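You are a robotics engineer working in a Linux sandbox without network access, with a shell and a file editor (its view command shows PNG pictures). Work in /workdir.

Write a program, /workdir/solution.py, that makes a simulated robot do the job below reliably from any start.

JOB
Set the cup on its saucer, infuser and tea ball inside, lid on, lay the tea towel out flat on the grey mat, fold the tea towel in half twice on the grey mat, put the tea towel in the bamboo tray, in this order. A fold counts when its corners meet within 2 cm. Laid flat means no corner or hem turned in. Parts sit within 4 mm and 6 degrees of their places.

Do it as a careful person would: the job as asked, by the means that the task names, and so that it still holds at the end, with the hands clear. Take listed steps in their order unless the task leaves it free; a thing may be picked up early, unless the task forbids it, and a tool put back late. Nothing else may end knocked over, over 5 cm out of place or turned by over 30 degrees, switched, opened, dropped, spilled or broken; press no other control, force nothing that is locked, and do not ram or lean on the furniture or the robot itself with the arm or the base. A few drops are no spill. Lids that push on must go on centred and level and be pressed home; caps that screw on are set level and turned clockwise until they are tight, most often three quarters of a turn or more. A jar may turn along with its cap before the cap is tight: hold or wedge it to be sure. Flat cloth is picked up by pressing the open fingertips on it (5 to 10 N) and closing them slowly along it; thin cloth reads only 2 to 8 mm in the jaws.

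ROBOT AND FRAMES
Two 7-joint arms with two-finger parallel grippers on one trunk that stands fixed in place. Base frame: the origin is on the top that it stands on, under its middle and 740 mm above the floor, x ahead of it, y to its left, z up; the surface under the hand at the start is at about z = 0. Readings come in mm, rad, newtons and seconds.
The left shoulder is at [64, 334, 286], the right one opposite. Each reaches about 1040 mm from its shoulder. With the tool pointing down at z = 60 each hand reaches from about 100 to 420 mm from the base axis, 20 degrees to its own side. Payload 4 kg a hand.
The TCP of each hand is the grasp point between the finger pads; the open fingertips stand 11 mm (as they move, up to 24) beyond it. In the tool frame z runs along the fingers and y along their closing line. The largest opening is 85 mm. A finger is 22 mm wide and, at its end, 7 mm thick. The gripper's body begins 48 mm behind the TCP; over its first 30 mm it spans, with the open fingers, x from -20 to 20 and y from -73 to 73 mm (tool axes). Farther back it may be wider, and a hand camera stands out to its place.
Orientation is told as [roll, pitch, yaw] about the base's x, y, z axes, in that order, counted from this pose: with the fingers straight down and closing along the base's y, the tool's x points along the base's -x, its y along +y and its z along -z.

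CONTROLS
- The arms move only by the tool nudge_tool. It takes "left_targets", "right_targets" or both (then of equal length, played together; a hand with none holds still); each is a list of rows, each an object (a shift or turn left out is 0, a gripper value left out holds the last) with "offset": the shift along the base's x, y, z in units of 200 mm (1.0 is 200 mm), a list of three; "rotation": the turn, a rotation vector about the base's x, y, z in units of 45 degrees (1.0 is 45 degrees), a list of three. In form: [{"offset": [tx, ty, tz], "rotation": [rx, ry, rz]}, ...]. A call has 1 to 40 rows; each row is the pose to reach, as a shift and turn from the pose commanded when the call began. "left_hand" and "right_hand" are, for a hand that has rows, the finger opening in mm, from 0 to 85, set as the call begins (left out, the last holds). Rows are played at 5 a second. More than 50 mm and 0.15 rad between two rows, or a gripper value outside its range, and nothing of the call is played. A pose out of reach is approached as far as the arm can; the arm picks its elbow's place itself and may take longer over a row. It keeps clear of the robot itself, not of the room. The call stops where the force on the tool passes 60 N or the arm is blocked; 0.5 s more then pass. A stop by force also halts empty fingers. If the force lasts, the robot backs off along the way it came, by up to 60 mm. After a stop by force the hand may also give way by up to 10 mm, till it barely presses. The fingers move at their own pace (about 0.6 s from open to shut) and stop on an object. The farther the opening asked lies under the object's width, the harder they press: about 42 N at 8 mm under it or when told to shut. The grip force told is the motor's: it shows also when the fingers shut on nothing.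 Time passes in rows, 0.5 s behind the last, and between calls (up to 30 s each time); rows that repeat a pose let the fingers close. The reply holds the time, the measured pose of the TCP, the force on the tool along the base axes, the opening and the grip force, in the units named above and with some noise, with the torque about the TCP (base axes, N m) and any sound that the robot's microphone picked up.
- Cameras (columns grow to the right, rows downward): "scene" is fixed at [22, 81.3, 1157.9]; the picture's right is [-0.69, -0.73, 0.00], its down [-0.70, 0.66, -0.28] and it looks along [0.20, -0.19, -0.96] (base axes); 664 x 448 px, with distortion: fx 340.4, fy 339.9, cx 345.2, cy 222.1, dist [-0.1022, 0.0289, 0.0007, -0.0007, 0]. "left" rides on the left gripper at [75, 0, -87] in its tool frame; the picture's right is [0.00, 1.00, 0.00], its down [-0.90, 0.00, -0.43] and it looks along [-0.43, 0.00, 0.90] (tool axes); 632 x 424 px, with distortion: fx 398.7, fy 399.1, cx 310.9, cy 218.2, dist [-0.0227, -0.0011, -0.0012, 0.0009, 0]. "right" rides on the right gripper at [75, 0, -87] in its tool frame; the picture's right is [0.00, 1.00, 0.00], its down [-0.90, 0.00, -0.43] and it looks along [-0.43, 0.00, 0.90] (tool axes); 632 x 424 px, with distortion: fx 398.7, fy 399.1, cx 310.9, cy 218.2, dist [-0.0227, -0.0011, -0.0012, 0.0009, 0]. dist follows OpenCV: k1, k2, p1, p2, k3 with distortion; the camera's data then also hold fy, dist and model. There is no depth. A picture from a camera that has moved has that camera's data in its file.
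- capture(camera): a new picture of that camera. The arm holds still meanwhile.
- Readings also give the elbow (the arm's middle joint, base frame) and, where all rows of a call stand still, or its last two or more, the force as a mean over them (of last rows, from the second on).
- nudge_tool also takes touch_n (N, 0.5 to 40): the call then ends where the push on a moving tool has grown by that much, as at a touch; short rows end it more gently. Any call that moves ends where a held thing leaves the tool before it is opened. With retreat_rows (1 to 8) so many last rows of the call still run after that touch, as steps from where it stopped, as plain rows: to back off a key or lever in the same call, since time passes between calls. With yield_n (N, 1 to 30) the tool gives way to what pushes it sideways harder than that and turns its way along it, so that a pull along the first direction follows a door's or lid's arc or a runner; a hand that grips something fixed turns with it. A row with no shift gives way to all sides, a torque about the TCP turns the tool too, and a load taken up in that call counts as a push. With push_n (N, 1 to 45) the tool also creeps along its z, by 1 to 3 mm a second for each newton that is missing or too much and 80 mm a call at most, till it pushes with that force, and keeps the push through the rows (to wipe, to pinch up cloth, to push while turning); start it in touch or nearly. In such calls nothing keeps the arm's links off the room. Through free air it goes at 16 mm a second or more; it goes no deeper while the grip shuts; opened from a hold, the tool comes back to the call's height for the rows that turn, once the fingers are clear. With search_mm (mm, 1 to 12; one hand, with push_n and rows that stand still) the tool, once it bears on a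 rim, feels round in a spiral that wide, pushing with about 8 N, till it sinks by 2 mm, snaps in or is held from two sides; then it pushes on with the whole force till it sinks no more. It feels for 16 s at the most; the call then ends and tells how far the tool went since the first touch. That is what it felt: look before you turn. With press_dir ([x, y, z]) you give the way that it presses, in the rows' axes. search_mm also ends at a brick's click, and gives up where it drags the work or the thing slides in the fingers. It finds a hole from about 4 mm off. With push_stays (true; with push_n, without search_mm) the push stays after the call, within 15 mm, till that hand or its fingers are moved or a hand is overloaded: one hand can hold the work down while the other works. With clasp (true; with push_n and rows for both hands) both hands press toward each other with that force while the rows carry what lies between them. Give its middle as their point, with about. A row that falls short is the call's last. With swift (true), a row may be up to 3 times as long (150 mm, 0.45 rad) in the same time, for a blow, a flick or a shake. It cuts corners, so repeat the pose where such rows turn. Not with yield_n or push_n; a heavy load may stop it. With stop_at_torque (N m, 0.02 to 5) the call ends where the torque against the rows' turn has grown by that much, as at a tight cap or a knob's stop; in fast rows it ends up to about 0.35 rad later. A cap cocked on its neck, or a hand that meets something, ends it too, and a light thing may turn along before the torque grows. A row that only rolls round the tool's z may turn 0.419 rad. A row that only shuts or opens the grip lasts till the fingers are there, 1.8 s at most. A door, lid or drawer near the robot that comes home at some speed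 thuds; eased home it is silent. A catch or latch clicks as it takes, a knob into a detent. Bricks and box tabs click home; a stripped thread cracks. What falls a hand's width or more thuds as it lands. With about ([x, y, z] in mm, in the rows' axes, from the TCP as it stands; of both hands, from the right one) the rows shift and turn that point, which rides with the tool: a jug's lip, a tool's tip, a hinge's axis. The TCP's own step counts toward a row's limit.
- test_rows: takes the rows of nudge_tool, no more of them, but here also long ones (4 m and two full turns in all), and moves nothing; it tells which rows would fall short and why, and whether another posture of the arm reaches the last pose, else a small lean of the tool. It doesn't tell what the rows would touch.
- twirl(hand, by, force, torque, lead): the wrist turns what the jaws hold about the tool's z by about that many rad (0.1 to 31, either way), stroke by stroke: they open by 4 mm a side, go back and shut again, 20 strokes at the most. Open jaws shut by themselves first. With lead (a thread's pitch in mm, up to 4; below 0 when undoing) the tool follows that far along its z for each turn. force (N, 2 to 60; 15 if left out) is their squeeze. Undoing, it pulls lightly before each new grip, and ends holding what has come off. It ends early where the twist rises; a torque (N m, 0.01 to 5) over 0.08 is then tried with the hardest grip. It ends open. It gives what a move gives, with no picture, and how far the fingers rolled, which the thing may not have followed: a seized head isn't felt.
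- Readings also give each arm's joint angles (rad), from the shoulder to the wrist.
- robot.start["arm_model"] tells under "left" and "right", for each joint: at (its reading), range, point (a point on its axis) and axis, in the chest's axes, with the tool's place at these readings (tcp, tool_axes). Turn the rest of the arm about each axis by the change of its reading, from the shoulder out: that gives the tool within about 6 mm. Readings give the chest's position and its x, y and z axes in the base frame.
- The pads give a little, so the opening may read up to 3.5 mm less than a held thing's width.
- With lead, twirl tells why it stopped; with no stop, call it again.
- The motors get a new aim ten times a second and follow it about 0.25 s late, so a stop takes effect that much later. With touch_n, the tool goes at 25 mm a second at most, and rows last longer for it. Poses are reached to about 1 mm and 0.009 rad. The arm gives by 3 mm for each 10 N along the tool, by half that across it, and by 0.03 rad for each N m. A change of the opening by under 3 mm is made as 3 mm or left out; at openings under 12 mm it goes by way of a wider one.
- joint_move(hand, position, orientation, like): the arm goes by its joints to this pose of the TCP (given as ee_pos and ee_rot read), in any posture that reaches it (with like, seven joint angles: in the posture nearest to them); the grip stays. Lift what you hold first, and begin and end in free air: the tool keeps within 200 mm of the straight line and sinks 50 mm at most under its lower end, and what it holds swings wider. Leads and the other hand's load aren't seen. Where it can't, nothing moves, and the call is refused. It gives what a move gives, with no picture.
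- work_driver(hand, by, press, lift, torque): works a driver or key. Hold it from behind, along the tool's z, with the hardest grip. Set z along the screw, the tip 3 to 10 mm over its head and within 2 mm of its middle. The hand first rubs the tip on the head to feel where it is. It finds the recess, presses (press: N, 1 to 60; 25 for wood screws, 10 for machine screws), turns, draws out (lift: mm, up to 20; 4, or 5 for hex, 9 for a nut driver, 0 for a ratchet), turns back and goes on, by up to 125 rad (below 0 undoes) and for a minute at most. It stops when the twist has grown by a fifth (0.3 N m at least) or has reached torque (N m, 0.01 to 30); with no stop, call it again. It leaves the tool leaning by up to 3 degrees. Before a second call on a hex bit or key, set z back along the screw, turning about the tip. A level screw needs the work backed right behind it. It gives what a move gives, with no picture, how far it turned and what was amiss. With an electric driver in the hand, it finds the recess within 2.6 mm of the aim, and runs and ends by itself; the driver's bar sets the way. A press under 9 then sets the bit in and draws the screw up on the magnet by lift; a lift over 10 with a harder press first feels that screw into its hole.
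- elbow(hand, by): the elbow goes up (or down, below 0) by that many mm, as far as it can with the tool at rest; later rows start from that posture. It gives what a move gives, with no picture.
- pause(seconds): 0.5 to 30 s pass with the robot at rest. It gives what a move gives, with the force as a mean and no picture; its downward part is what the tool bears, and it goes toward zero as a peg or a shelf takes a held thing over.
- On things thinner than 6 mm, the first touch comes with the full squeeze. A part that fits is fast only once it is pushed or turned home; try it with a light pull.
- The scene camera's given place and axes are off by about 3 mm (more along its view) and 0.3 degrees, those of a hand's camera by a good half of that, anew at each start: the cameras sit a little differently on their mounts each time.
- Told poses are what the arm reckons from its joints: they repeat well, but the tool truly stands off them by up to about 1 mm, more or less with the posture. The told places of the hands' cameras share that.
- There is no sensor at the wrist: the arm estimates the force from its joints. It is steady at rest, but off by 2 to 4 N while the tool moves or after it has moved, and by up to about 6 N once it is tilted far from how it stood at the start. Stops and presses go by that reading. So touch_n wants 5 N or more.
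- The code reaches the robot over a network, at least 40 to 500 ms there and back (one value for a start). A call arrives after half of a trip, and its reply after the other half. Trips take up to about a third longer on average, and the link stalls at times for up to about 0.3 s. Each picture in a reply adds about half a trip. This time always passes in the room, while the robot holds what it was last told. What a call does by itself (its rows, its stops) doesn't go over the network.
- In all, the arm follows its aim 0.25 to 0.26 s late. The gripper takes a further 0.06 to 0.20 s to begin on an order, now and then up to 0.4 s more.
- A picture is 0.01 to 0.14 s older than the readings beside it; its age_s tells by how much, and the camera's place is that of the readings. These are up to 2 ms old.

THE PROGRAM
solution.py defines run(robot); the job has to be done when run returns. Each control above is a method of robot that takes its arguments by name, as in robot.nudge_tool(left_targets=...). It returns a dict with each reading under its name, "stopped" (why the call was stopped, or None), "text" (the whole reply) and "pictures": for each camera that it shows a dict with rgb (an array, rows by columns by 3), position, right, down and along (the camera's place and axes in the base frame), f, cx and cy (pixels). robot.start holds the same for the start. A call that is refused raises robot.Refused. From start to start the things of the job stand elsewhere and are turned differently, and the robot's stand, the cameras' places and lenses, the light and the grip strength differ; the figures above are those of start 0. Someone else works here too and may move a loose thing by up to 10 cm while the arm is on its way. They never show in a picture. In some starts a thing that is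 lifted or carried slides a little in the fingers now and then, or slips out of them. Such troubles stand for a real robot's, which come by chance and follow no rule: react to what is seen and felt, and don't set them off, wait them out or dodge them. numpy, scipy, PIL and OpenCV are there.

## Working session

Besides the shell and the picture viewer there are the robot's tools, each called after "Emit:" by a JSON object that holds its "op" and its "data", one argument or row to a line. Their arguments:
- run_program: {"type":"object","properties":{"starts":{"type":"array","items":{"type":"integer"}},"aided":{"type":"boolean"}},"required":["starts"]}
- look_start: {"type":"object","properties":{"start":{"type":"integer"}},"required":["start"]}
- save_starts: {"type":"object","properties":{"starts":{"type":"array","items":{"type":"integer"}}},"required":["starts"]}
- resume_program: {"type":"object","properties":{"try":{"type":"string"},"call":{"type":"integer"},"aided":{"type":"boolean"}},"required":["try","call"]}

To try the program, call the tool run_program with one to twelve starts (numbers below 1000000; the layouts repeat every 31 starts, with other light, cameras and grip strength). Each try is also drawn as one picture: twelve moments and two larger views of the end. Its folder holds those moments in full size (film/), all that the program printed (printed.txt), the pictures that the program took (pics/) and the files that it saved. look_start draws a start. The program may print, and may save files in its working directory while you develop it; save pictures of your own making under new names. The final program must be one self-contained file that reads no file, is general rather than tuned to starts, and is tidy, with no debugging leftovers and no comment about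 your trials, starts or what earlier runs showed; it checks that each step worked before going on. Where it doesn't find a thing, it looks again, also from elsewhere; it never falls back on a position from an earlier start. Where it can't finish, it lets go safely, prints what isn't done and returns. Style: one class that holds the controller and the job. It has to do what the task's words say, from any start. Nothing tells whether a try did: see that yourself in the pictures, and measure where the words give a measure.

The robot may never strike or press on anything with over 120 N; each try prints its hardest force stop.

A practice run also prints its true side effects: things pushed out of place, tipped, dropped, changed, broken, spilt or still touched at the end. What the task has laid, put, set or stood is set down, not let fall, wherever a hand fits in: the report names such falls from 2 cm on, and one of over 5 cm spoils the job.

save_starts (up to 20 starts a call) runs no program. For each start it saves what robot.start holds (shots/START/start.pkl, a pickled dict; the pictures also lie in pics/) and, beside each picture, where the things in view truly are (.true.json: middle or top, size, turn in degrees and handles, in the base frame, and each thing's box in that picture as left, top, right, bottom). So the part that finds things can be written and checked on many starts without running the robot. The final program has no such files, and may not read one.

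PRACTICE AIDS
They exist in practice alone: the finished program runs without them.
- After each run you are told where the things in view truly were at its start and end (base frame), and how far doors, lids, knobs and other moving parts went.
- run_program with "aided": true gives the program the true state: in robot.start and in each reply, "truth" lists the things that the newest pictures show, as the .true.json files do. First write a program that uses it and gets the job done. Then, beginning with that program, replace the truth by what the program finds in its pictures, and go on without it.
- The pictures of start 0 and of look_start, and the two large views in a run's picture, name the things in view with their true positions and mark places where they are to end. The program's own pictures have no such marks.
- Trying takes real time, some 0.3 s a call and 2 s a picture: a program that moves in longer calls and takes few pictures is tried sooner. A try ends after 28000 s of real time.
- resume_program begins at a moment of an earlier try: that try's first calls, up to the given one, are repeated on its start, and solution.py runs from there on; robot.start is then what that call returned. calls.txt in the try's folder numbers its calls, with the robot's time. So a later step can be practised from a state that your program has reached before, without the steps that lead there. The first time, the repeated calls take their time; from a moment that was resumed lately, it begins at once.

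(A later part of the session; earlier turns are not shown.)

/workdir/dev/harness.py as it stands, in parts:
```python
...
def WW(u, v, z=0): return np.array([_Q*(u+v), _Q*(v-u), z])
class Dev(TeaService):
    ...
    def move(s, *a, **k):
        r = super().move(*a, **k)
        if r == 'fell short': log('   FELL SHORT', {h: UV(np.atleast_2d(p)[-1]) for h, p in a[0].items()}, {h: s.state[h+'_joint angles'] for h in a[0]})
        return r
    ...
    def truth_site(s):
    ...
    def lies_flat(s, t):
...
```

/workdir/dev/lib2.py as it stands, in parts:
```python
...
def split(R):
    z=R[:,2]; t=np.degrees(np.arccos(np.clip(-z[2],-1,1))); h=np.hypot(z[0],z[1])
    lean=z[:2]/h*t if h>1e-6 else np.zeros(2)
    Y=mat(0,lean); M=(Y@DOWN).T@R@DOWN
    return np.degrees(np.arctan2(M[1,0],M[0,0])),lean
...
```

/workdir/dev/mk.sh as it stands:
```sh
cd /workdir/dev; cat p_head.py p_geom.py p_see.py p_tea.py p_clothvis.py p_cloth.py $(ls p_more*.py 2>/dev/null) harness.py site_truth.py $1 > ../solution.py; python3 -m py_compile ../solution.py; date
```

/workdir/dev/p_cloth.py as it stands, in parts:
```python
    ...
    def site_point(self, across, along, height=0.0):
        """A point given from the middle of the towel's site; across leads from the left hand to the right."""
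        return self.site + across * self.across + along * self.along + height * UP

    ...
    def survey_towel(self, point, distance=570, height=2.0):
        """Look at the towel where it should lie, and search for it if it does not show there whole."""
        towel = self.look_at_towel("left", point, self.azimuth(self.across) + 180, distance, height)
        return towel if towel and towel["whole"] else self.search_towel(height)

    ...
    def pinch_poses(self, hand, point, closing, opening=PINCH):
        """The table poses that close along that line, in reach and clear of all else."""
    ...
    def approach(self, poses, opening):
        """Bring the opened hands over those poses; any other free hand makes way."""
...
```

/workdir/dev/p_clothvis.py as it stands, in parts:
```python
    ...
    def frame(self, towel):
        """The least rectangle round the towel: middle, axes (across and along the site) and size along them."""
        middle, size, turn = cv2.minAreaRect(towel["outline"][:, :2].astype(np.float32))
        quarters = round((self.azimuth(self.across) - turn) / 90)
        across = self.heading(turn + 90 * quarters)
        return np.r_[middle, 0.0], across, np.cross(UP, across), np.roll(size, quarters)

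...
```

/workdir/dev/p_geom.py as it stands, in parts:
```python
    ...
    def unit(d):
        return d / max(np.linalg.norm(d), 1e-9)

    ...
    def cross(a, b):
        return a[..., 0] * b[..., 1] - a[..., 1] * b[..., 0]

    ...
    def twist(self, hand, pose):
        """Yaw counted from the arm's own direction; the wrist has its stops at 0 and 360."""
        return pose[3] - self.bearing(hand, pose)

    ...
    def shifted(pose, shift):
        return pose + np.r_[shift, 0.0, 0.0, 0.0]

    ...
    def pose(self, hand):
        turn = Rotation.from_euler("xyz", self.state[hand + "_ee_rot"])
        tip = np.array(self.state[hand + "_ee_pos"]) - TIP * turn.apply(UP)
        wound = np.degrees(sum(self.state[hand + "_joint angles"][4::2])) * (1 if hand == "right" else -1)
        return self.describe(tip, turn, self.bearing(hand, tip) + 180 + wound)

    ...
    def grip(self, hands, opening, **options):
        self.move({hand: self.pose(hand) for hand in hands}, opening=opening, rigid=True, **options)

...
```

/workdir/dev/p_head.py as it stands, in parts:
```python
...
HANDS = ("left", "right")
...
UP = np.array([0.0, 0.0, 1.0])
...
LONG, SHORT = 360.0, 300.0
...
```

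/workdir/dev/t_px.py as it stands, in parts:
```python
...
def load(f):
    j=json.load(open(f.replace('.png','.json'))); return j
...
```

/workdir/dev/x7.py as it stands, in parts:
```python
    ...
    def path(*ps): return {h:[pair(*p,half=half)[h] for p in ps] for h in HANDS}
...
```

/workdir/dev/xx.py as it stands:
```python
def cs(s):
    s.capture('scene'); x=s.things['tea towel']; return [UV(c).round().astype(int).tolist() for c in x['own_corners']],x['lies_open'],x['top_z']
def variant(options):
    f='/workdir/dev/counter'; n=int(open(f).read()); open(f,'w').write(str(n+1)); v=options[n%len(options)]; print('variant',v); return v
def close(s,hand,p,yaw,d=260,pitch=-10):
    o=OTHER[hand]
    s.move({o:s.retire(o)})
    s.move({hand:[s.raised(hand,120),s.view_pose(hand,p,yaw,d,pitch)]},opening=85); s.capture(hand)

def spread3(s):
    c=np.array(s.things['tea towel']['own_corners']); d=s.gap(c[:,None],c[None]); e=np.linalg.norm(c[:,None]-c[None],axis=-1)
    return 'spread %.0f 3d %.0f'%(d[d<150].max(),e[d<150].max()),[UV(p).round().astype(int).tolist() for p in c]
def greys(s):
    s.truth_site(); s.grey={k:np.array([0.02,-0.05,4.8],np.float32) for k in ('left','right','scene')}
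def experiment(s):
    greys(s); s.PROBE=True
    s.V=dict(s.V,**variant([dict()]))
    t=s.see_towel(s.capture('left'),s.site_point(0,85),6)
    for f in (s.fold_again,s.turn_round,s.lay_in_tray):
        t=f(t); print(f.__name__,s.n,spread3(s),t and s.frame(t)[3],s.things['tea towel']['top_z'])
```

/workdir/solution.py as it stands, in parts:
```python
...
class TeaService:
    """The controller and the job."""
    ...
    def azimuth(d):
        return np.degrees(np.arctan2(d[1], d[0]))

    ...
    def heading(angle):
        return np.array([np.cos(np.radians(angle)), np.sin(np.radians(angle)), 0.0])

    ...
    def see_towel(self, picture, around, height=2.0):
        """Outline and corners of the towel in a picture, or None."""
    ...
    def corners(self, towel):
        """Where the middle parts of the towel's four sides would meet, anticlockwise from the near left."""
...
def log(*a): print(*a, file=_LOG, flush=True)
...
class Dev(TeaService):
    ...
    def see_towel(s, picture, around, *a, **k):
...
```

```bash
cd /workdir/dev; python3 brief.py 132; grep " cap " ../runs/132_start170/log.txt | sed -n 5,22p; python3 - <<'E'
import cv2,glob,numpy as np
fs=sorted(glob.glob('/workdir/runs/132_start170/v*.png'))
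ims=[cv2.imread(fs[i]) for i in (1,5,8,14)]
cv2.imwrite('o.png',np.vstack([np.hstack(ims[:2]),np.hstack(ims[2:])]))
E
```

```text
125: (70) search #12:20 DRAG #20:28 D413 #32:44 S241 #44:70 search #48:70 S250 #62:95 OK FOLD1 #75:50 spread=11 FOLD2 #84:48 spread=10 #91:49 #96:48 #98:11 #100:25 #108:27 spread=28 TRAY #118:27 spread=27 #120:27 #127:27 #132:26 #134:9 #136:26 #144:27 spread=21 DONE 328.1 real 1356
129: (70) search #12:32 DRAG #20:49 S259 #32:87 S266 #46:98 OK FOLD1 #59:50 spread=20 FOLD2 #68:51 spread=28 #75:50 #80:48 #82:10 #84:25 #92:26 spread=25 TRAY #102:26 spread=32 #104:26 #111:26 #116:24 #118:10 #120:24 #128:27 spread=28 DONE 302.0 real 1244
131: (70) search #12:19 DRAG !! the towel is not in the fingers #21:20 search #25:20 DRAG #33:47 D462 #45:53 S269 #57:98 OK FOLD1 #70:51 spread=6 FOLD2 #79:50 spread=18 !! the folded towel is not to be seen DONE 196.0 real 764
134: (62) search #12:21 DRAG #20:37 L349 #32:87 S253 #44:98 search #48:98 far S291 #62:92 far S261 #76:98 OK FOLD1 #89:51 spread=12 FOLD2 #99:50 spread=20 #106:50 #111:48 #113:11 #115:25 #123:26 spread=15 TRAY #133:26 spread=23 #135:26 #142:26 #147:25 #149:9 #151:26 #159:28 spread=34 DONE 346.8 real 1414
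136: (62) search #12:25 DRAG #20:44 D442 #32:51 L313 #44:72 S263 #56:60 search #60:60 S280 #74:82 search #78:82 S259 #93:58 DRAG #102:48 D437 #114:49 L314 #126:92 S255 #138:97 search #142:97 far S269 #156:98 OK FOLD1 #169:51 spread=30 FOLD2 #179:51 spread=35 #186:50 #191:48 #193:10 #195:25 #203:25 spread=21 TRAY #213:26 spread=21 #215:26 #222:26 #227:26 #229:9 #231:25 #239:27 spread=19 DONE 552.8 real 2298
148: (62) search #12:19 DRAG #20:25 S237 #32:39 search #36:39 DRAG #44:38 D447 #56:51 L325 #68:92 S253 #80:97 search #84:97 far S264 #98:98 search #102:98 #104:98 #106:98 OK FOLD1 #119:50 spread=25 FOLD2 #129:50 spread=37 !! the folded towel is not to be seen DONE 319.4 real 1341
154: (62) search #12:28 DRAG #20:46 D467 #32:51 !! the towel is not in the fingers #44:51 search #48:51 DRAG #56:47 D434 #68:52 S273 #80:71 search #84:71 S258 #98:97 OK FOLD1 #111:51 spread=21 FOLD2 #120:50 spread=21 #127:51 #132:48 #134:10 SHORT! !! fell short DONE 372.8 real 1463
155: (70) search #12:25 DRAG #20:46 D437 #32:54 L325 #44:71 S292 #56:78 search #60:78 S273 #74:91 far S272 #88:91 far S278 #102:100 OK FOLD1 #115:53 spread=22 FOLD2 #125:51 spread=29 #132:50 #137:47 #139:10 #141:25 #149:27 spread=21 TRAY #159:26 spread=27 #161:26 #168:26 #173:25 #175:10 #177:25 #185:27 spread=18 DONE 494.5 real 2004
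157: (70) search #12:17 #14:17 DRAG #23:35 D439 #35:50 S252 #47:88 search #51:88 #53:88 #55:88 S265 #69:98 OK FOLD1 #82:51 spread=9 FOLD2 #92:50 spread=10 #99:50 #104:48 #106:10 #108:27 #116:27 spread=38 TRAY #126:27 spread=36 #128:27 #135:27 #140:26 #142:9 #144:26 #152:27 spread=36 DONE 335.8 real 1410
163: (70) search #12:21 DRAG #21:31 D428 #33:54 S273 #45:96 search #49:96 #51:96 OK FOLD1 #65:51 spread=25 FOLD2 #74:50 spread=26 #81:51 #86:49 #88:10 #90:26 #98:27 spread=43 TRAY #108:27 spread=43 #110:27 #117:27 #122:26 #124:10 #126:26 #134:27 spread=31 DONE 326.4 real 1219
164: (62) search #12:21 #14:21 DRAG #22:37 D442 #34:44 L309 #46:78 S201 #58:83 S276 #72:99 OK FOLD1 #85:50 spread=13 FOLD2 #94:49 spread=19 #101:50 #106:48 #108:11 SHORT! !! fell short DONE 292.6 real 1269
170: (62) search #12:19 DRAG !! the towel is not in the fingers #21:19 search #25:19 DRAG #33:39 !! the towel is not in the fingers #45:39 search #49:39 DRAG !! the towel is not in the fingers #58:39 search #62:39 DRAG !! the towel is not in the fingers #72:39 search #76:39 DRAG #85:62 D443 #97:57 SHORT! !! fell short SHORT! #111:30 DRAG #120:40 SHORT! !! fell short #126:40 search #130:40 DRAG #138:39 D392 #151:54 L326 #163:94 S253 #175:87 S252 #189:91 !! time DONE 413.6 real 1555
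#10 cap scene [[862, -100, 1], [757, -64, 1], [625, 11, 1], [694, -125, 50]] 0.19 68.0
#12 cap right [[862, -100, 1], [757, -64, 1], [625, 11, 1], [694, -125, 50]] 0.19 68.0
#21 cap left [[867, -96, 1], [762, -67, 1], [635, 16, 1], [694, -125, 1]] 0.19 61.0
#23 cap scene [[867, -96, 1], [762, -67, 1], [635, 16, 1], [694, -125, 1]] 0.19 61.0
#25 cap right [[867, -96, 1], [762, -67, 1], [635, 16, 1], [694, -125, 1]] 0.19 61.0
#33 cap left [[373, 28, 1], [381, 69, 6], [701, -5, 15], [605, 23, 4]] 0.39 42.0
#45 cap left [[375, 28, 1], [385, 71, 2], [694, -1, 14], [601, 21, 3]] 0.39 45.0
#47 cap scene [[375, 28, 1], [385, 71, 2], [694, -1, 14], [601, 21, 3]] 0.39 45.0
#49 cap right [[375, 28, 1], [385, 71, 2], [694, -1, 14], [601, 21, 3]] 0.39 45.0
#58 cap left [[371, 27, 1], [378, 71, 2], [686, 3, 14], [592, 26, 4]] 0.39 45.0
#60 cap scene [[371, 27, 1], [378, 71, 2], [686, 3, 14], [592, 26, 4]] 0.39 45.0
#62 cap right [[371, 27, 1], [378, 71, 2], [686, 3, 14], [592, 26, 4]] 0.39 45.0
#72 cap left [[366, 25, 1], [370, 67, 1], [678, 9, 14], [584, 30, 4]] 0.39 44.0
#74 cap scene [[366, 25, 1], [370, 67, 1], [678, 9, 14], [584, 30, 4]] 0.39 44.0
#76 cap right [[366, 25, 1], [370, 67, 1], [678, 9, 14], [584, 30, 4]] 0.39 44.0
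#85 cap left [[563, -64, 1], [663, -107, 15], [530, 186, 9], [363, 147, 1]] 0.62 43.0
#97 cap right [[525, 140, 1], [693, 4, 2], [433, 223, 1], [267, -6, 7]] 0.57 32.0
#111 cap left [[374, 187, 1], [589, 149, 1], [496, 74, 25], [421, 242, 15]] 0.3 47.0
```

View /workdir/dev/o.png

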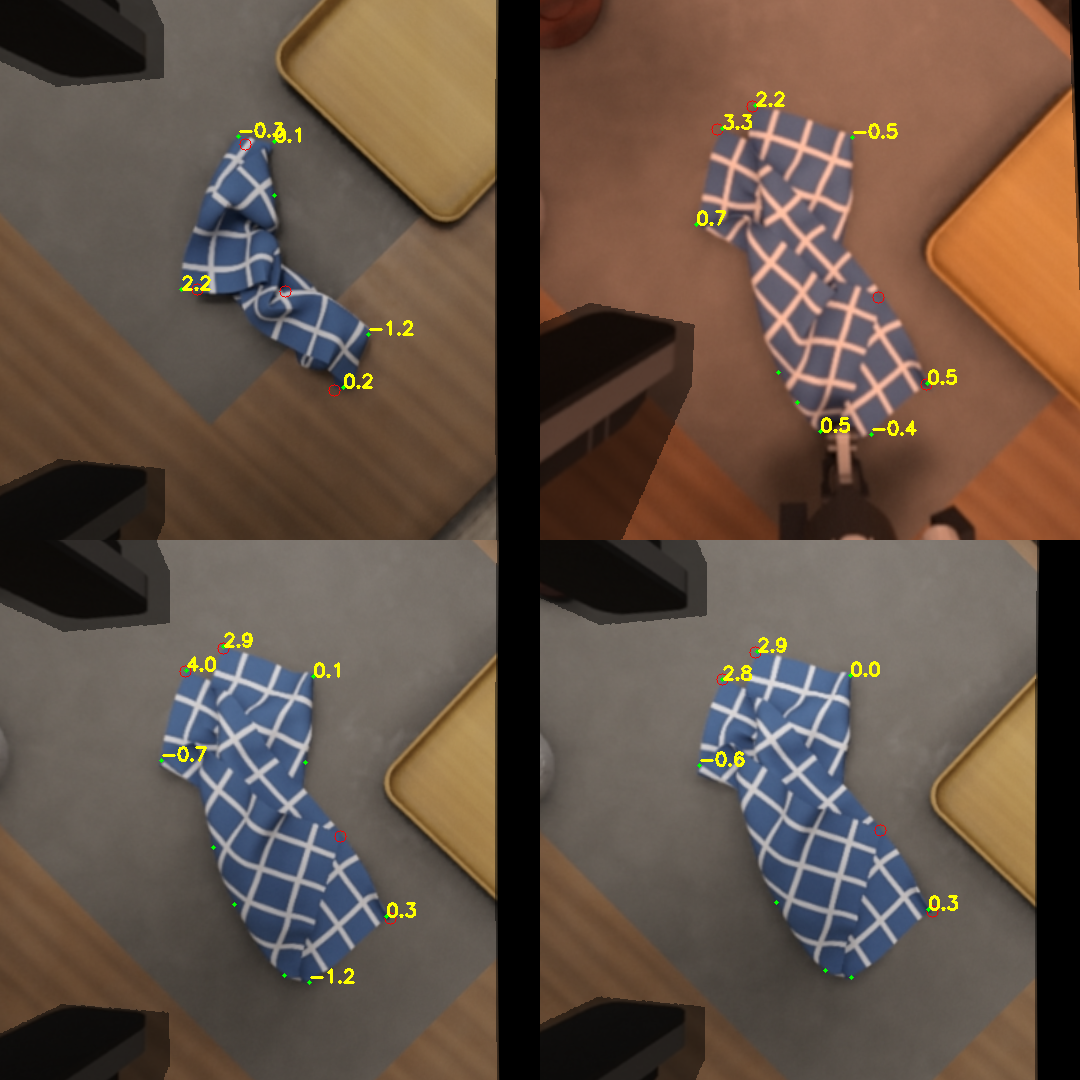

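```bash
cd /workdir/runs; for d in 132_start*; do echo "== ${d#*start}"; grep -E "FLAT\? True|TRUE|fold size" $d/log.txt | cut -c4-170 | grep -v "fold size"; done; cd ../dev; python3 sheet.py 132 'TRUE (fold_again|lay_in_tray)' 125 1.5 4
```

```text
== 125
FLAT? True 0.95 [282. 350. 296. 341.] [17.  4.] az -50 gaps [7. 6. 8. 4.] -1/10 2/9 4/1 4/2
TRUE fold_once spread 11 [[6, 8], [5, 1], [7, -1]] 0.5 26.0
TRUE push_to_edge spread 10 [[6, 8], [6, 0], [5, -2]] 0.48 25.0
TRUE fold_again spread 28 [[0, 12, -6, -6], [4, -14, 7, 4], [1, 6, 1, 2]] 0.27 29.0
TRUE push_to_edge spread 27 [[-3, 13, -7, -4], [0, 12, -5, -7], [1, 6, -1, 0]] 0.27 19.0
TRUE lay_in_tray spread 21 [[0, 10, -4, -6], [6, -11, 3, 2], [5, 10, 5, 6]] 0.27 23.0
== 129
FLAT? True 0.98 [295. 351. 293. 349.] [-9. 12.] az -42 gaps [2. 4. 6. 2.] 4/15 -2/1 5/16 7/15
TRUE fold_once spread 20 [[-2, -12], [-2, -1], [15, 16]] 0.5 21.0
TRUE push_to_edge spread 28 [[-2, -12], [8, 2], [25, 25]] 0.51 19.0
TRUE fold_again spread 25 [[-6, 0, 1, 6], [6, -1, -6, 1], [1, 4, 7, 22]] 0.26 25.0
TRUE push_to_edge spread 32 [[-7, 1, 6, 0], [-4, -1, -1, 6], [-8, 4, 6, 22]] 0.26 22.0
TRUE lay_in_tray spread 28 [[-8, -2, 4, 6], [1, -4, -3, 6], [5, 10, 14, 29]] 0.27 29.0
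== 131
FLAT? True 0.98 [293. 351. 291. 354.] [ 4. -3.] az -47 gaps [6. 8. 1. 2.] 4/1 8/15 -1/1 2/2
TRUE fold_once spread 6 [[3, 6], [3, 1], [1, 1]] 0.51 10.0
TRUE push_to_edge spread 18 [[4, 6], [2, 11], [0, 13]] 0.5 10.0
== 134
FLAT? True 0.98 [288. 349. 295. 352.] [-1.  7.] az -45 gaps [0. 1. 3. 1.] 0/13 2/12 1/1 -1/7
TRUE fold_once spread 12 [[-3, -4], [-1, -1], [12, 1]] 0.51 13.0
TRUE push_to_edge spread 20 [[-3, -3], [5, 5], [19, 12]] 0.5 11.0
TRUE fold_again spread 15 [[-6, -1, 2, 5], [5, 0, -5, -1], [1, 3, 6, 9]] 0.26 30.0
TRUE push_to_edge spread 23 [[-7, -2, 5, 3], [-1, -3, 1, 4], [-12, 2, 4, 8]] 0.26 24.0
TRUE lay_in_tray spread 34 [[-14, -9, 12, 11], [11, 5, -12, -5], [5, 13, 10, 12]] 0.28 23.0
== 136
FLAT? True 0.98 [296. 352. 289. 354.] [1. 2.] az -48 gaps [ 7. 10.  1.  6.] 13/19 11/18 -3/1 10/14
TRUE fold_once spread 30 [[23, 2], [0, 2], [20, 12]] 0.51 21.0
TRUE push_to_edge spread 35 [[22, 4], [3, 16], [27, 19]] 0.51 21.0
TRUE fold_again spread 21 [[-1, 8, -4, -3], [8, -7, 2, -3], [1, 13, 2, 15]] 0.25 21.0
TRUE push_to_edge spread 21 [[-8, 7, -2, 3], [0, 8, -4, -3], [0, 13, 2, 15]] 0.26 20.0
TRUE lay_in_tray spread 19 [[0, 6, -3, -3], [8, -7, 0, -1], [5, 16, 8, 21]] 0.27 22.0
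== 148
FLAT? True 0.98 [293. 358. 294. 348.] [-20.  -6.] az -40 gaps [1. 9. 2. 5.] 1/12 13/17 2/3 7/18
TRUE fold_once spread 25 [[14, 4], [3, 0], [21, 5]] 0.5 22.0
TRUE push_to_edge spread 37 [[14, 3], [9, 8], [33, 9]] 0.5 21.0
== 154
FLAT? True 0.97 [274. 356. 300. 346.] [-10.  -6.] az -43 gaps [ 3. 11.  7.  5.] 0/4 15/14 10/1 4/1
TRUE fold_once spread 21 [[6, 14], [3, 16], [-1, 4]] 0.51 12.0
TRUE push_to_edge spread 21 [[6, 16], [1, 14], [0, -4]] 0.5 9.0
== 155
FLAT? True 1.0 [293. 355. 297. 355.] [-1.  6.] az -45 gaps [5. 1. 2. 9.] 9/16 6/15 0/1 14/14
TRUE fold_once spread 22 [[13, 3], [-8, 1], [16, 3]] 0.53 17.0
TRUE push_to_edge spread 29 [[13, 2], [11, 6], [24, 4]] 0.51 11.0
TRUE fold_again spread 21 [[-1, 7, -3, -3], [8, -10, 1, 1], [1, 7, 2, 5]] 0.27 19.0
TRUE push_to_edge spread 27 [[-11, 10, 0, 0], [3, 6, -4, -4], [-10, 7, 0, 3]] 0.26 19.0
TRUE lay_in_tray spread 18 [[-3, 2, -3, 4], [9, -8, -2, 1], [5, 10, 7, 12]] 0.27 21.0
== 157
FLAT? True 0.98 [293. 353. 294. 353.] [-8.  2.] az -43 gaps [6. 2. 1. 1.] 9/17 2/6 0/1 0/1
TRUE fold_once spread 9 [[-4, -9], [1, 3], [0, -3]] 0.51 11.0
TRUE push_to_edge spread 10 [[-4, -8], [8, 1], [6, -5]] 0.5 10.0
TRUE fold_again spread 38 [[-21, 16, 2, 3], [13, 13, -14, -12], [6, 15, 3, 14]] 0.27 25.0
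TRUE push_to_edge spread 36 [[-13, -14, 15, 12], [-20, 15, 2, 3], [7, 14, 2, 12]] 0.27 24.0
TRUE lay_in_tray spread 36 [[-16, 7, 2, 7], [15, 7, -13, -9], [8, 19, 15, 23]] 0.27 28.0
== 163
FLAT? True 0.96 [291. 351. 285. 343.] [-3. -9.] az -44 gaps [5. 5. 4. 1.] -1/14 9/20 0/1 -3/1
TRUE fold_once spread 25 [[13, 21], [1, 15], [1, 0]] 0.51 12.0
TRUE push_to_edge spread 26 [[13, 21], [1, 15], [3, -3]] 0.5 12.0
TRUE fold_again spread 43 [[1, 6, 4, -10], [-2, -22, 21, 3], [3, 3, 2, 5]] 0.27 33.0
TRUE push_to_edge spread 43 [[1, 21, -22, 0], [1, 6, 2, -9], [3, 3, 2, 4]] 0.27 20.0
TRUE lay_in_tray spread 31 [[-9, -6, 20, -4], [5, -14, 4, 5], [8, 8, 8, 10]] 0.27 24.0
== 164
FLAT? True 0.99 [294. 356. 296. 351.] [-8.  5.] az -45 gaps [1. 2. 7. 1.] 5/19 7/14 6/1 0/3
TRUE fold_once spread 13 [[-4, -13], [1, 1], [5, 1]] 0.5 12.0
TRUE push_to_edge spread 19 [[-6, -14], [10, 1], [15, 3]] 0.49 12.0
== 170
```

View /workdir/dev/o.png

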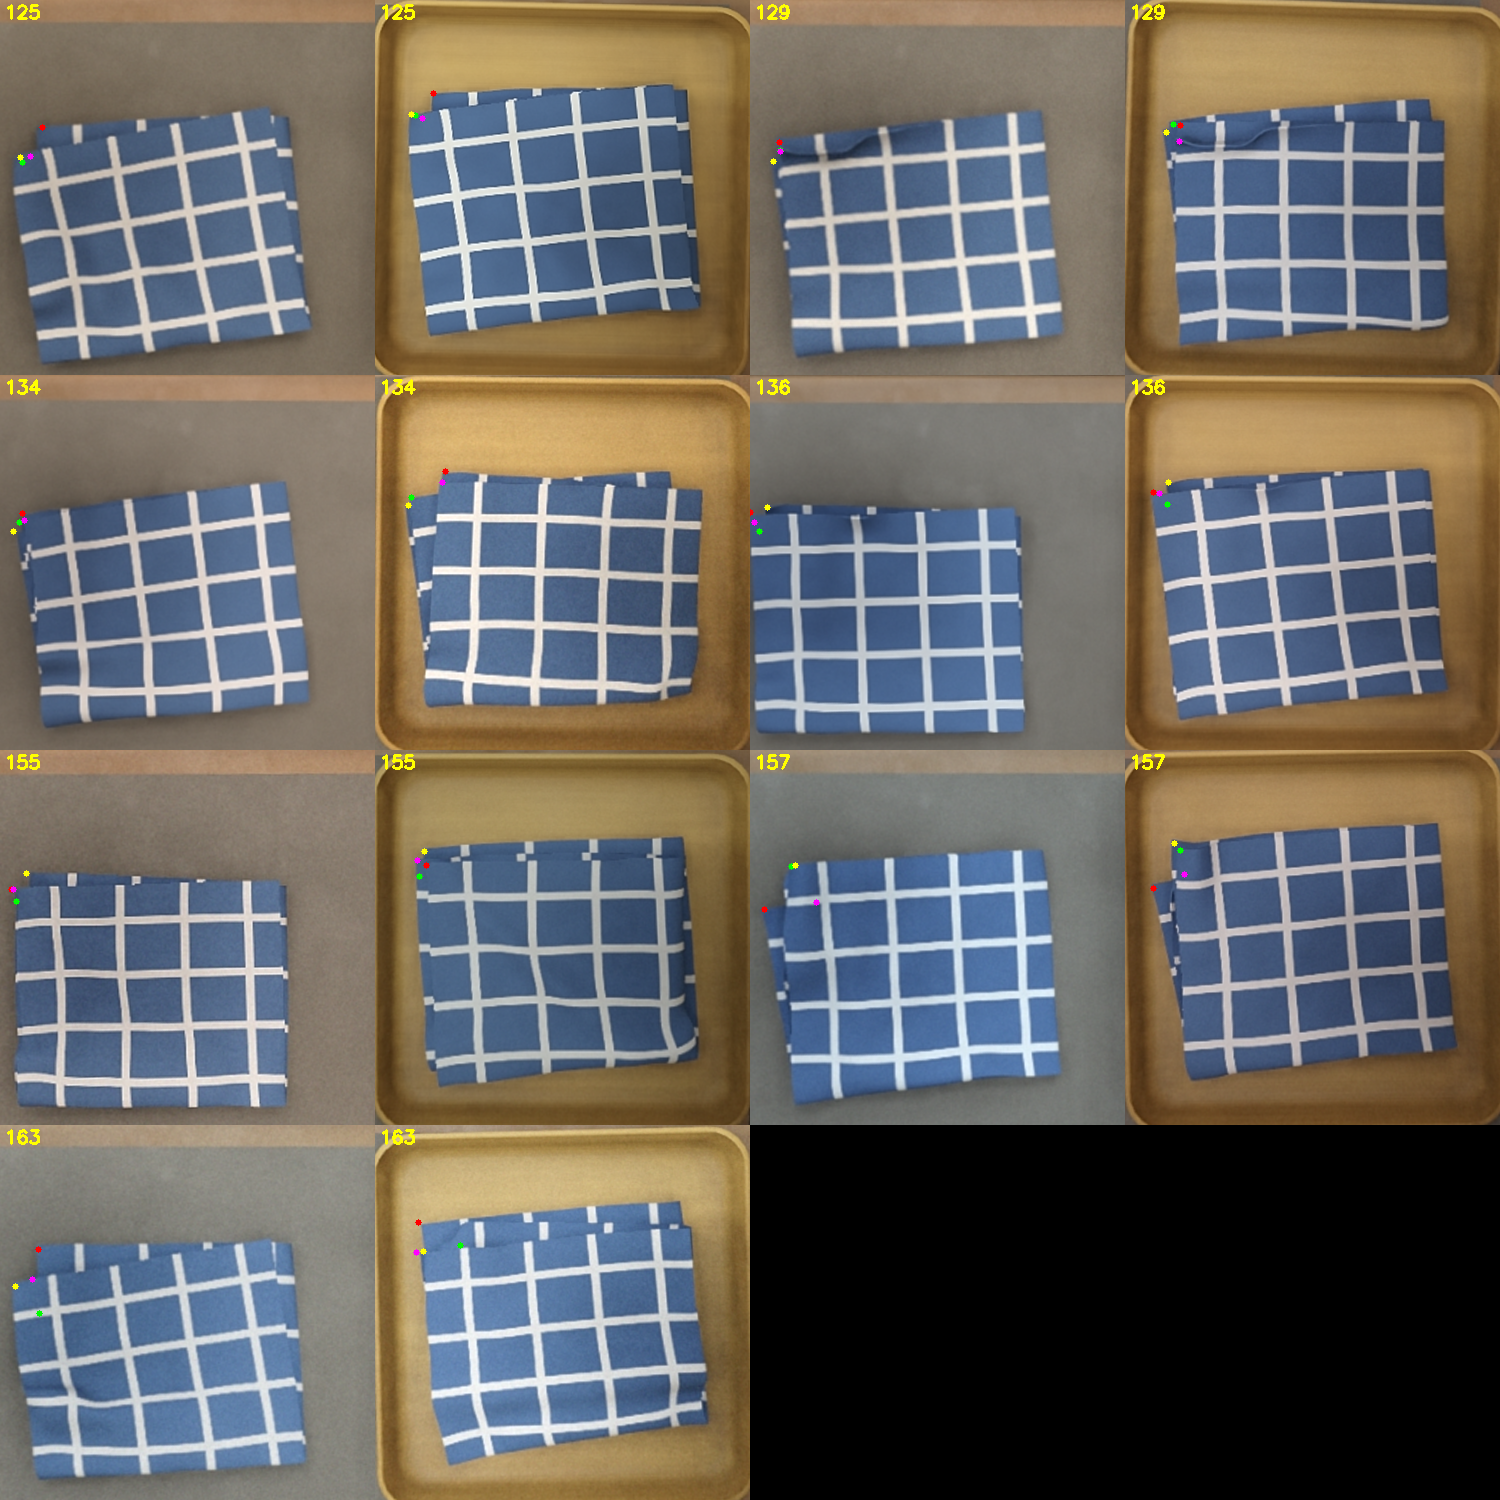

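```bash
cd /workdir/dev; cat > shear.py <<'E'
import sys,glob,re,pickle,cv2,numpy as np
src=open('/workdir/solution.py').read().split('import time, os')[0]; exec(src)
np.set_printoptions(suppress=True,precision=1,linewidth=200)
S=TeaService.__new__(TeaService); S.across=S.heading(-45); S.along=S.heading(45)
for run in sys.argv[1:]:
  for d in sorted(glob.glob(f'/workdir/runs/{run}_*'),key=lambda d:int(d.split('start')[-1])):
    last=None
    for l in open(d+'/log.txt'):
        if l.startswith('   seen'): last=int(l.split()[1])
        if 'FLAT? True' in l:
            p=pickle.load(open(glob.glob(f'{d}/v{last:02d}_*.pkl')[0],'rb')); t=S.see_towel(p['picture'],p['around'],2); c=S.corners(t)
            az=[S.azimuth(c[1]-c[0]),S.azimuth(c[2]-c[3]),S.azimuth(c[3]-c[0])-90,S.azimuth(c[2]-c[1])-90]
            txt=f"{d[14:]} az near,far,left,right {np.array(az)} shear {np.mean(az[:2])-np.mean(az[2:]):.1f}"
        if 'TRUE fold_once' in l: print(txt,l.strip()[15:])
E
python3 shear.py 132; ls /workdir/runs | cut -d_ -f1 | uniq -c | awk '$1>3'
```

```text
132_start125 az near,far,left,right [-52.  -50.2 -49.9 -52.1] shear -0.2 spread 11 [[6, 8], [5, 1], [7, -1]] 0.5 26.0
132_start129 az near,far,left,right [-43.  -42.5 -42.  -41.7] shear -0.9 spread 20 [[-2, -12], [-2, -1], [15, 16]] 0.5 21.0
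132_start131 az near,far,left,right [-45.4 -46.1 -47.5 -47.2] shear 1.6 spread 6 [[3, 6], [3, 1], [1, 1]] 0.51 10.0
132_start134 az near,far,left,right [-44.6 -45.3 -43.8 -44.9] shear -0.6 spread 12 [[-3, -4], [-1, -1], [12, 1]] 0.51 13.0
132_start136 az near,far,left,right [-47.7 -48.1 -48.9 -47.9] shear 0.5 spread 30 [[23, 2], [0, 2], [20, 12]] 0.51 21.0
132_start148 az near,far,left,right [-41.8 -39.8 -40.1 -40.3] shear -0.6 spread 25 [[14, 4], [3, 0], [21, 5]] 0.5 22.0
132_start154 az near,far,left,right [-44.5 -42.6 -40.7 -45. ] shear -0.7 spread 21 [[6, 14], [3, 16], [-1, 4]] 0.51 12.0
132_start155 az near,far,left,right [-44.6 -44.6 -44.9 -45.5] shear 0.6 spread 22 [[13, 3], [-8, 1], [16, 3]] 0.53 17.0
132_start157 az near,far,left,right [-43.3 -43.3 -41.9 -42.1] shear -1.3 spread 9 [[-4, -9], [1, 3], [0, -3]] 0.51 11.0
132_start163 az near,far,left,right [-43.6 -42.  -45.2 -44.2] shear 1.9 spread 25 [[13, 21], [1, 15], [1, 0]] 0.51 12.0
132_start164 az near,far,left,right [-46.8 -46.  -44.7 -45. ] shear -1.6 spread 13 [[-4, -13], [1, 1], [5, 1]] 0.5 12.0
      4 004
      6 008
      8 009
     12 055
     12 056
     12 057
     12 065
     12 066
     12 083
     12 100
     12 132
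```

```bash
cd /workdir/dev; mkdir -p old/132; cp p_*.py harness.py old/132/
cat > xlib3.py <<'E'
import glob
def variant(options):
    f='/workdir/dev/counter'; n=int(open(f).read()); open(f,'w').write(str(n+1)); v=options[n%len(options)]; print('variant',v); return v
def restore(s,run):
    s.truth_site(); d=glob.glob(f'/workdir/runs/{run}_start'+os.getcwd().split('start')[-1])[0]
    l=[l for l in open(d+'/log.txt') if l.startswith('site')][0]; s.site=WW(*map(float,l.split('[')[1].split(']')[0].split())); s.edge=LONG/2+36
    s.grey={}; cam=None
    for l in open(d+'/log.txt'):
        w=l.split()
        if len(w)>2 and w[1]=='cap': cam=w[2]
        if l.startswith('   seen') and cam not in s.grey: s.grey[cam]=pickle.load(open(glob.glob(f'{d}/v{int(w[1]):02d}_*.pkl')[0],'rb'))['picture']['grey']
def tail(pat):
    import re
    for l in open('log.txt'):
        if re.search(pat,l): print(l.rstrip()[:220])
E
cat > xi.py <<'E'
def iron(s,t,ks,path,force):
    c=s.corners(t); _,across,along,_=s.frame(t); poses={}; outs={}
    for hand,k in zip(HANDS,ks):
        out=s.unit(np.sign((c[k]-c.mean(0))@across)*across+np.sign((c[k]-c.mean(0))@along)*along)
        ch=s.pinch_poses(hand,c[k]-20*out,out,0)+s.pinch_poses(hand,c[k]-20*out,np.cross(UP,out),0)
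        poses[hand]=min(ch,key=lambda p:abs(p[4])*3+abs(s.twist(hand,p)-180)/3); outs[hand]=out
    at=lambda h,d,z: s.shifted(poses[h],(20-d)*outs[h]+z*UP)
    s.approach({h:at(h,path[0][0],path[0][1]) for h in HANDS},0)
    s.move({h:[at(h,*p) for p in path] for h in HANDS},step=8,rigid=True)
    for h in HANDS:
        s.move({h:s.shifted(s.pose(h),-8*UP)},step=3,rigid=True,touch_n=5); s.grip([h],0,hold=force[1],push_n=force[0])
    s.move({h:s.shifted(s.pose(h),60*UP) for h in HANDS})
def experiment(s):
    restore(s,132); t=s.survey_towel(s.site_point(0,5)); s.lies_flat(t)
    iron(s,t,(0,1),[(40,14),(20,8),(8,3)],(8,2))
    t=s.survey_towel(s.site_point(0,5)); s.lies_flat(t)
    iron(s,t,(0,1),[(40,14),(25,6),(18,3)],(20,12))
    t=s.survey_towel(s.site_point(0,5)); s.lies_flat(t)
    tail('FLAT|SHORT|trouble')
E
cat xlib3.py xi.py > xx.py; bash mk.sh xx.py; sed -n 48,53p ../runs/132_start163/calls.txt | cut -c1-120
```

```text
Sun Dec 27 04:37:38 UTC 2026
48 120.1 s nudge_tool
49 120.4 s capture
50 122.7 s nudge_tool
51 123.0 s capture
52 126.6 s nudge_tool
53 130.1 s joint_move
```

Emit:
{"op": "resume_program", "data": {
  "try": "132_start163",
  "call": 51,
  "aided": true
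}}

```text
start 163: the program ran to its end; ended at 206 s after 43 calls; force stops 0; side effects: none; picture: runs/133_start163/film.png
truly, at the start (base frame, mm): wooden saucer middle [105.0, -124.0, 8.0], turned 140.0 degrees; tall tea cup middle [158.0, 24.0, 39.0], turned 37.0 degrees; tea infuser middle [103.0, 97.0, 29.0], turned 37.0 degrees; tea ball middle [179.0, 154.0, 16.0], turned 37.0 degrees; tea cup lid middle [234.0, 81.0, 19.0], turned 37.0 degrees; tea towel middle [524.0, -594.0, 19.0], its own corners [[599.0, -714.0, 1.0], [497.0, -608.0, 1.0], [477.0, -455.0, 2.0], [502.0, -648.0, 23.0]], 21% lying open; grey mat top [301.0, -223.0, 0.0], turned 135.0 degrees; towel basket top [629.0, -343.0, 4.0], turned 136.0 degrees; black tray middle [167.0, 87.0, 7.0], turned 127.0 degrees; bamboo tray middle [629.0, -343.0, 14.0], turned 136.0 degrees
truly, at the end (base frame, mm): wooden saucer middle [105.0, -124.0, 8.0], turned 140.0 degrees; tall tea cup middle [158.0, 24.0, 39.0], turned 37.0 degrees; tea infuser middle [103.0, 97.0, 29.0], turned 37.0 degrees; tea ball middle [179.0, 154.0, 16.0], turned 37.0 degrees; tea cup lid middle [234.0, 81.0, 19.0], turned 37.0 degrees; tea towel middle [361.0, -188.0, 2.0], its own corners [[129.0, -213.0, 9.0], [343.0, -410.0, 15.0], [590.0, -163.0, 1.0], [378.0, 33.0, 1.0]], 97% lying open; grey mat top [301.0, -223.0, 0.0], turned 135.0 degrees; towel basket top [629.0, -343.0, 4.0], turned 136.0 degrees; black tray middle [167.0, 87.0, 7.0], turned 127.0 degrees
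   FLAT? True 0.96 [291. 351. 285. 343.] [-2. -8.] az -44 gaps [5. 5. 4. 0.] -1/14 9/20 0/1 -3/1
   FLAT? True 0.97 [291. 350. 285. 346.] [-2. -9.] az -44 gaps [5. 1. 4. 1.] -2/10 1/15 0/1 -2/1
   FLAT? True 0.97 [291. 350. 285. 347.] [ -2. -10.] az -44 gaps [5. 1. 4. 1.] -2/9 1/15 0/1 -2/1
```

```bash
cd /workdir/runs; cut -c1-200 133*/log.txt
```

```text
site [388.6 129.2   0. ]
#1 t=126.7  L[370.8 135.3 439.5] tw194 [-20.  -0.] w85.3 F[ 0  0 -1] R[724.1 -30.7 301.3] tw180 [-0.  0.] w85.3 F[1 1 1] E[ 464. -206.  662.]
#2 cap left [[243, -55, 14], [529, -41, 20], [532, 302, 1], [244, 291, 1]] 0.96 20.0
   seen 1 whole False area 0.944 [([531, 305], 0.89), ([241, 294], 0.94), ([237, -57], 0.61), ([531, -48], 0.7)]
#3 t=131.4  L[145.2 463.3 240. ] tw180 [0. 0.] w85.3 F[ 0 -1 -1] R[724.2 -32.9 298.5] tw180 [ 0. -0.] w85.3 F[1 1 2] E[ 465. -208.  661.]
#4 cap scene [[243, -55, 14], [529, -41, 20], [532, 302, 1], [244, 291, 1]] 0.96 20.0
   seen 2 whole True area 0.889 [([530, -62], 0.53), ([534, 287], 0.87)]
#5 t=134.4  L[145.2 463.3 239.9] tw180 [-0. -0.] w85.3 F[ 0  0 -1] R[423.9 125.3 398.5] tw160 [-12.   0.] w85.3 F[0 1 2] E[ 234. -203.  704.]
#6 cap right [[243, -55, 14], [529, -41, 20], [532, 302, 1], [244, 291, 1]] 0.96 20.0
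   seen 3 whole False area 0.930 [([244, 289], 0.92), ([240, -59], 0.59), ([531, -51], 0.7)]
#7 t=136.9  L[145.2 463.2 240.1] tw180 [-0.  0.] w85.3 F[ 0  0 -1] R[426.7 118.9 399.1] tw116 [-12.  -0.] w85.3 F[0 1 2] E[ 307. -193.  706.]
#8 cap right [[243, -55, 14], [529, -41, 20], [532, 302, 1], [244, 291, 1]] 0.96 20.0
   seen 4 whole True area 0.928 [([529, -50], 0.62), ([531, 300], 0.89), ([243, 288], 0.94), ([239, -60], 0.61)]
   FLAT? True 0.96 [291. 351. 285. 343.] [-2. -8.] az -44 gaps [5. 5. 4. 0.] -1/14 9/20 0/1 -3/1
#9 t=141.5  L[272.6 -24.8 165.3] tw259 [-0. -0.] w0.0 F[2 0 0] R[507.1 -20.2 163.6] tw189 [-0.  0.] w0.0 F[0 0 1] E[ 352. -206.  699.]
#10 t=144.5 joint_move R[507.2 -20.6 163.8] tw189 [-0. -0.] w0.0 F[0 0 0] E[ 321. -168.  704.] [-0.209, 0.119, -0.058, 2.168, 0.007, 0.852, 0.162]
#11 t=146.7  L[273.2 -27.7  25.4] tw259 [-0. -0.] w0.0 F[ 2  0 -1] R[506.8 -19.7  25.6] tw189 [-0. -0.] w0.0 F[0 0 1] E[435. -81. 659.]
#12 t=148.9  L[251.4 -48.9   2.9] tw262 [-0.  0.] w0.0 F[ 0 -1 -1] R[530.1 -41.7   2.7] tw195 [-0. -0.] w0.0 F[1 0 1] E[474. -86. 642.]
#13 t=150.3  L[251.3 -49.4   1.8] tw262 [-0.  0.] w0.0 F[0 0 0] stopped in row 3 (left hand): the force on the tool changed by as much as was asked; the c
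#14 t=151.7  L[251.9 -49.7   1.5] tw262 [-0.  1.] w0.0 F[0 3 9]
#15 t=153.0  R[530.4 -41.5   1.7] tw195 [-0. -0.] w0.0 F[0 2 2] E[474. -86. 642.] stopped in row 3 (right hand): the force on the tool changed by as much as was asked; the 
#16 t=154.4  R[530.6 -41.3   1.3] tw195 [-0. -0.] w0.0 F[0 2 9] E[475. -86. 641.]
#17 t=155.6  L[252.1 -49.1  61.6] tw262 [-0.  1.] w0.0 F[ 0  0 -1] R[529.9 -41.6  58.8] tw195 [-0.  0.] w0.0 F[0 0 1] E[ 416. -120.  676.]
#18 t=157.8  L[239.2  25.3 159.7] tw256 [-0.  1.] w0.0 F[ 0 -1 -1] R[530.3 -42.  159.4] tw195 [-0. -0.] w0.0 F[ 0 -1  1] E[ 332. -168.  702.]
#19 t=160.0  L[371.9 135.5 439.2] tw194 [-20.   0.] w85.3 F[ 0  0 -1] R[724.5 -31.  300.2] tw180 [0. 0.] w85.3 F[0 1 0] E[ 431. -129.  672.]
#20 cap left [[243, -59, 10], [532, -47, 15], [532, 302, 1], [244, 291, 1]] 0.97 15.0
   seen 5 whole False area 0.948 [([535, -50], 0.91), ([531, 305], 0.87), ([242, 294], 0.95)]
#21 t=164.3  L[144.8 463.6 240.7] tw180 [-0. -0.] w85.3 F[-1 -1  0] R[724.8 -32.5 300.1] tw180 [-0. -0.] w85.3 F[1 1 0] E[ 429. -132.  674.]
#22 cap scene [[243, -59, 10], [532, -47, 15], [532, 302, 1], [244, 291, 1]] 0.97 15.0
   seen 6 whole True area 0.894 [([535, -65], 0.79), ([534, 287], 0.87), ([240, -75], 0.76)]
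#23 t=168.0  L[145.7 462.9 240.4] tw180 [0. 0.] w85.3 F[ 0 -1 -1] R[425.2 124.1 398.5] tw160 [-12.   0.] w85.3 F[-1  1  1] E[ 262. -217.  706.]
#24 cap right [[243, -59, 10], [532, -47, 15], [532, 302, 1], [244, 291, 1]] 0.97 15.0
   seen 7 whole False area 0.934 [([244, 289], 0.94), ([240, -62], 0.93), ([535, -53], 0.9)]
#25 t=171.4  L[144.1 462.9 239.7] tw180 [-0. -0.] w85.3 F[ 1  0 -1] R[426.5 117.9 398.7] tw116 [-12.   0.] w85.3 F[1 1 2] E[ 285. -187.  707.]
#26 cap right [[243, -59, 10], [532, -47, 15], [532, 302, 1], [244, 291, 1]] 0.97 15.0
   seen 8 whole True area 0.932 [([531, 300], 0.88), ([243, 288], 0.93), ([239, -63], 0.9), ([534, -52], 0.88)]
   FLAT? True 0.97 [291. 350. 285. 346.] [-2. -9.] az -44 gaps [5. 1. 4. 1.] -2/10 1/15 0/1 -2/1
#27 t=175.7  L[272.8 -27.3 164.6] tw259 [-0. -0.] w0.0 F[ 0 -1  0] R[507.2 -18.3 163.8] tw189 [-0.  0.] w0.0 F[0 0 2] E[ 320. -165.  704.]
#28 t=177.9  L[272.1 -30.7  26.1] tw259 [ 0. -0.] w0.0 F[ 0  0 -1] R[505.8 -18.6  25.9] tw189 [0. 0.] w0.0 F[1 0 2] E[436. -81. 659.]
#29 t=179.9  L[257.4 -43.6   2.3] tw261 [ 0. -0.] w0.0 F[-1  0 -1] R[522.6 -34.2   2.6] tw193 [ 0. -0.] w0.0 F[0 1 1] E[469. -78. 642.]
#30 t=181.2  L[257.8 -43.9   2. ] tw261 [ 0. -0.] w0.0 F[0 0 0] stopped in row 3 (left hand): the force on the tool changed by as much as was asked; the c
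#31 t=184.6  L[258.9 -44.8   1.6] tw261 [-0.  0.] w0.0 F[ 0  4 21]
#32 t=185.9  R[522.9 -34.    1.7] tw193 [0. 0.] w0.0 F[1 1 2] E[470. -78. 642.] stopped in row 3 (right hand): the force on the tool changed by as much as was asked; the 
#33 t=189.3  R[522.8 -33.9   1.3] tw193 [0. 0.] w0.0 F[-2  2 20] E[470. -77. 641.]
#34 t=190.6  L[259.2 -44.7  61.3] tw261 [-0.  0.] w0.0 F[0 0 0] R[522.4 -34.1  54.5] tw193 [0. 0.] w0.0 F[0 0 2] E[ 418. -111.  674.]
#35 t=192.8  L[250.1  27.3 159. ] tw255 [-0.  0.] w0.0 F[ 0  0 -1] R[522.8 -34.4 160.3] tw193 [0. 0.] w0.0 F[2 0 2] E[ 330. -165.  702.]
#36 t=195.0  L[371.8 135.4 440.3] tw194 [-20.  -0.] w85.3 F[ 0 -1 -1] R[725.  -31.7 299.6] tw180 [-0.  0.] w85.3 F[0 0 1] E[ 428. -129.  673.]
#37 cap left [[242, -59, 9], [532, -47, 15], [532, 302, 1], [244, 291, 1]] 0.97 15.0
   seen 9 whole False area 0.949 [([536, -50], 0.93), ([532, 305], 0.89), ([242, 294], 0.93)]
#38 t=199.3  L[145.4 463.1 240.6] tw180 [-0. -0.] w85.3 F[ 0 -1 -1] R[724.6 -31.8 299.9] tw180 [-0. -0.] w85.3 F[0 0 2] E[ 428. -129.  674.]
#39 cap scene [[242, -59, 9], [532, -47, 15], [532, 302, 1], [244, 291, 1]] 0.97 15.0
   seen 10 whole True area 0.896 [([536, -66], 0.84), ([534, 287], 0.87), ([240, -75], 0.83)]
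#40 t=203.0  L[144.4 463.8 239.3] tw180 [0. 0.] w85.3 F[ 1 -1 -1] R[424.5 123.1 398.4] tw160 [-12.  -0.] w85.3 F[1 1 0] E[ 262. -217.  706.]
#41 cap right [[242, -59, 9], [532, -47, 15], [532, 302, 1], [244, 291, 1]] 0.97 15.0
   seen 11 whole False area 0.934 [([244, 289], 0.93), ([241, -63], 0.95), ([536, -53], 0.91)]
#42 t=205.6  L[145.1 463.2 240.3] tw180 [0. 0.] w85.3 F[ 1 -1 -1] R[426.9 116.9 398.7] tw116 [-12.   0.] w85.3 F[1 0 1] E[ 286. -187.  707.]
#43 cap right [[242, -59, 9], [532, -47, 15], [532, 302, 1], [244, 291, 1]] 0.97 15.0
   seen 12 whole True area 0.935 [([530, 299], 0.86), ([243, 288], 0.92), ([239, -64], 0.91), ([534, -53], 0.91)]
   FLAT? True 0.97 [291. 350. 285. 347.] [ -2. -10.] az -44 gaps [5. 1. 4. 1.] -2/9 1/15 0/1 -2/1
real 148
```

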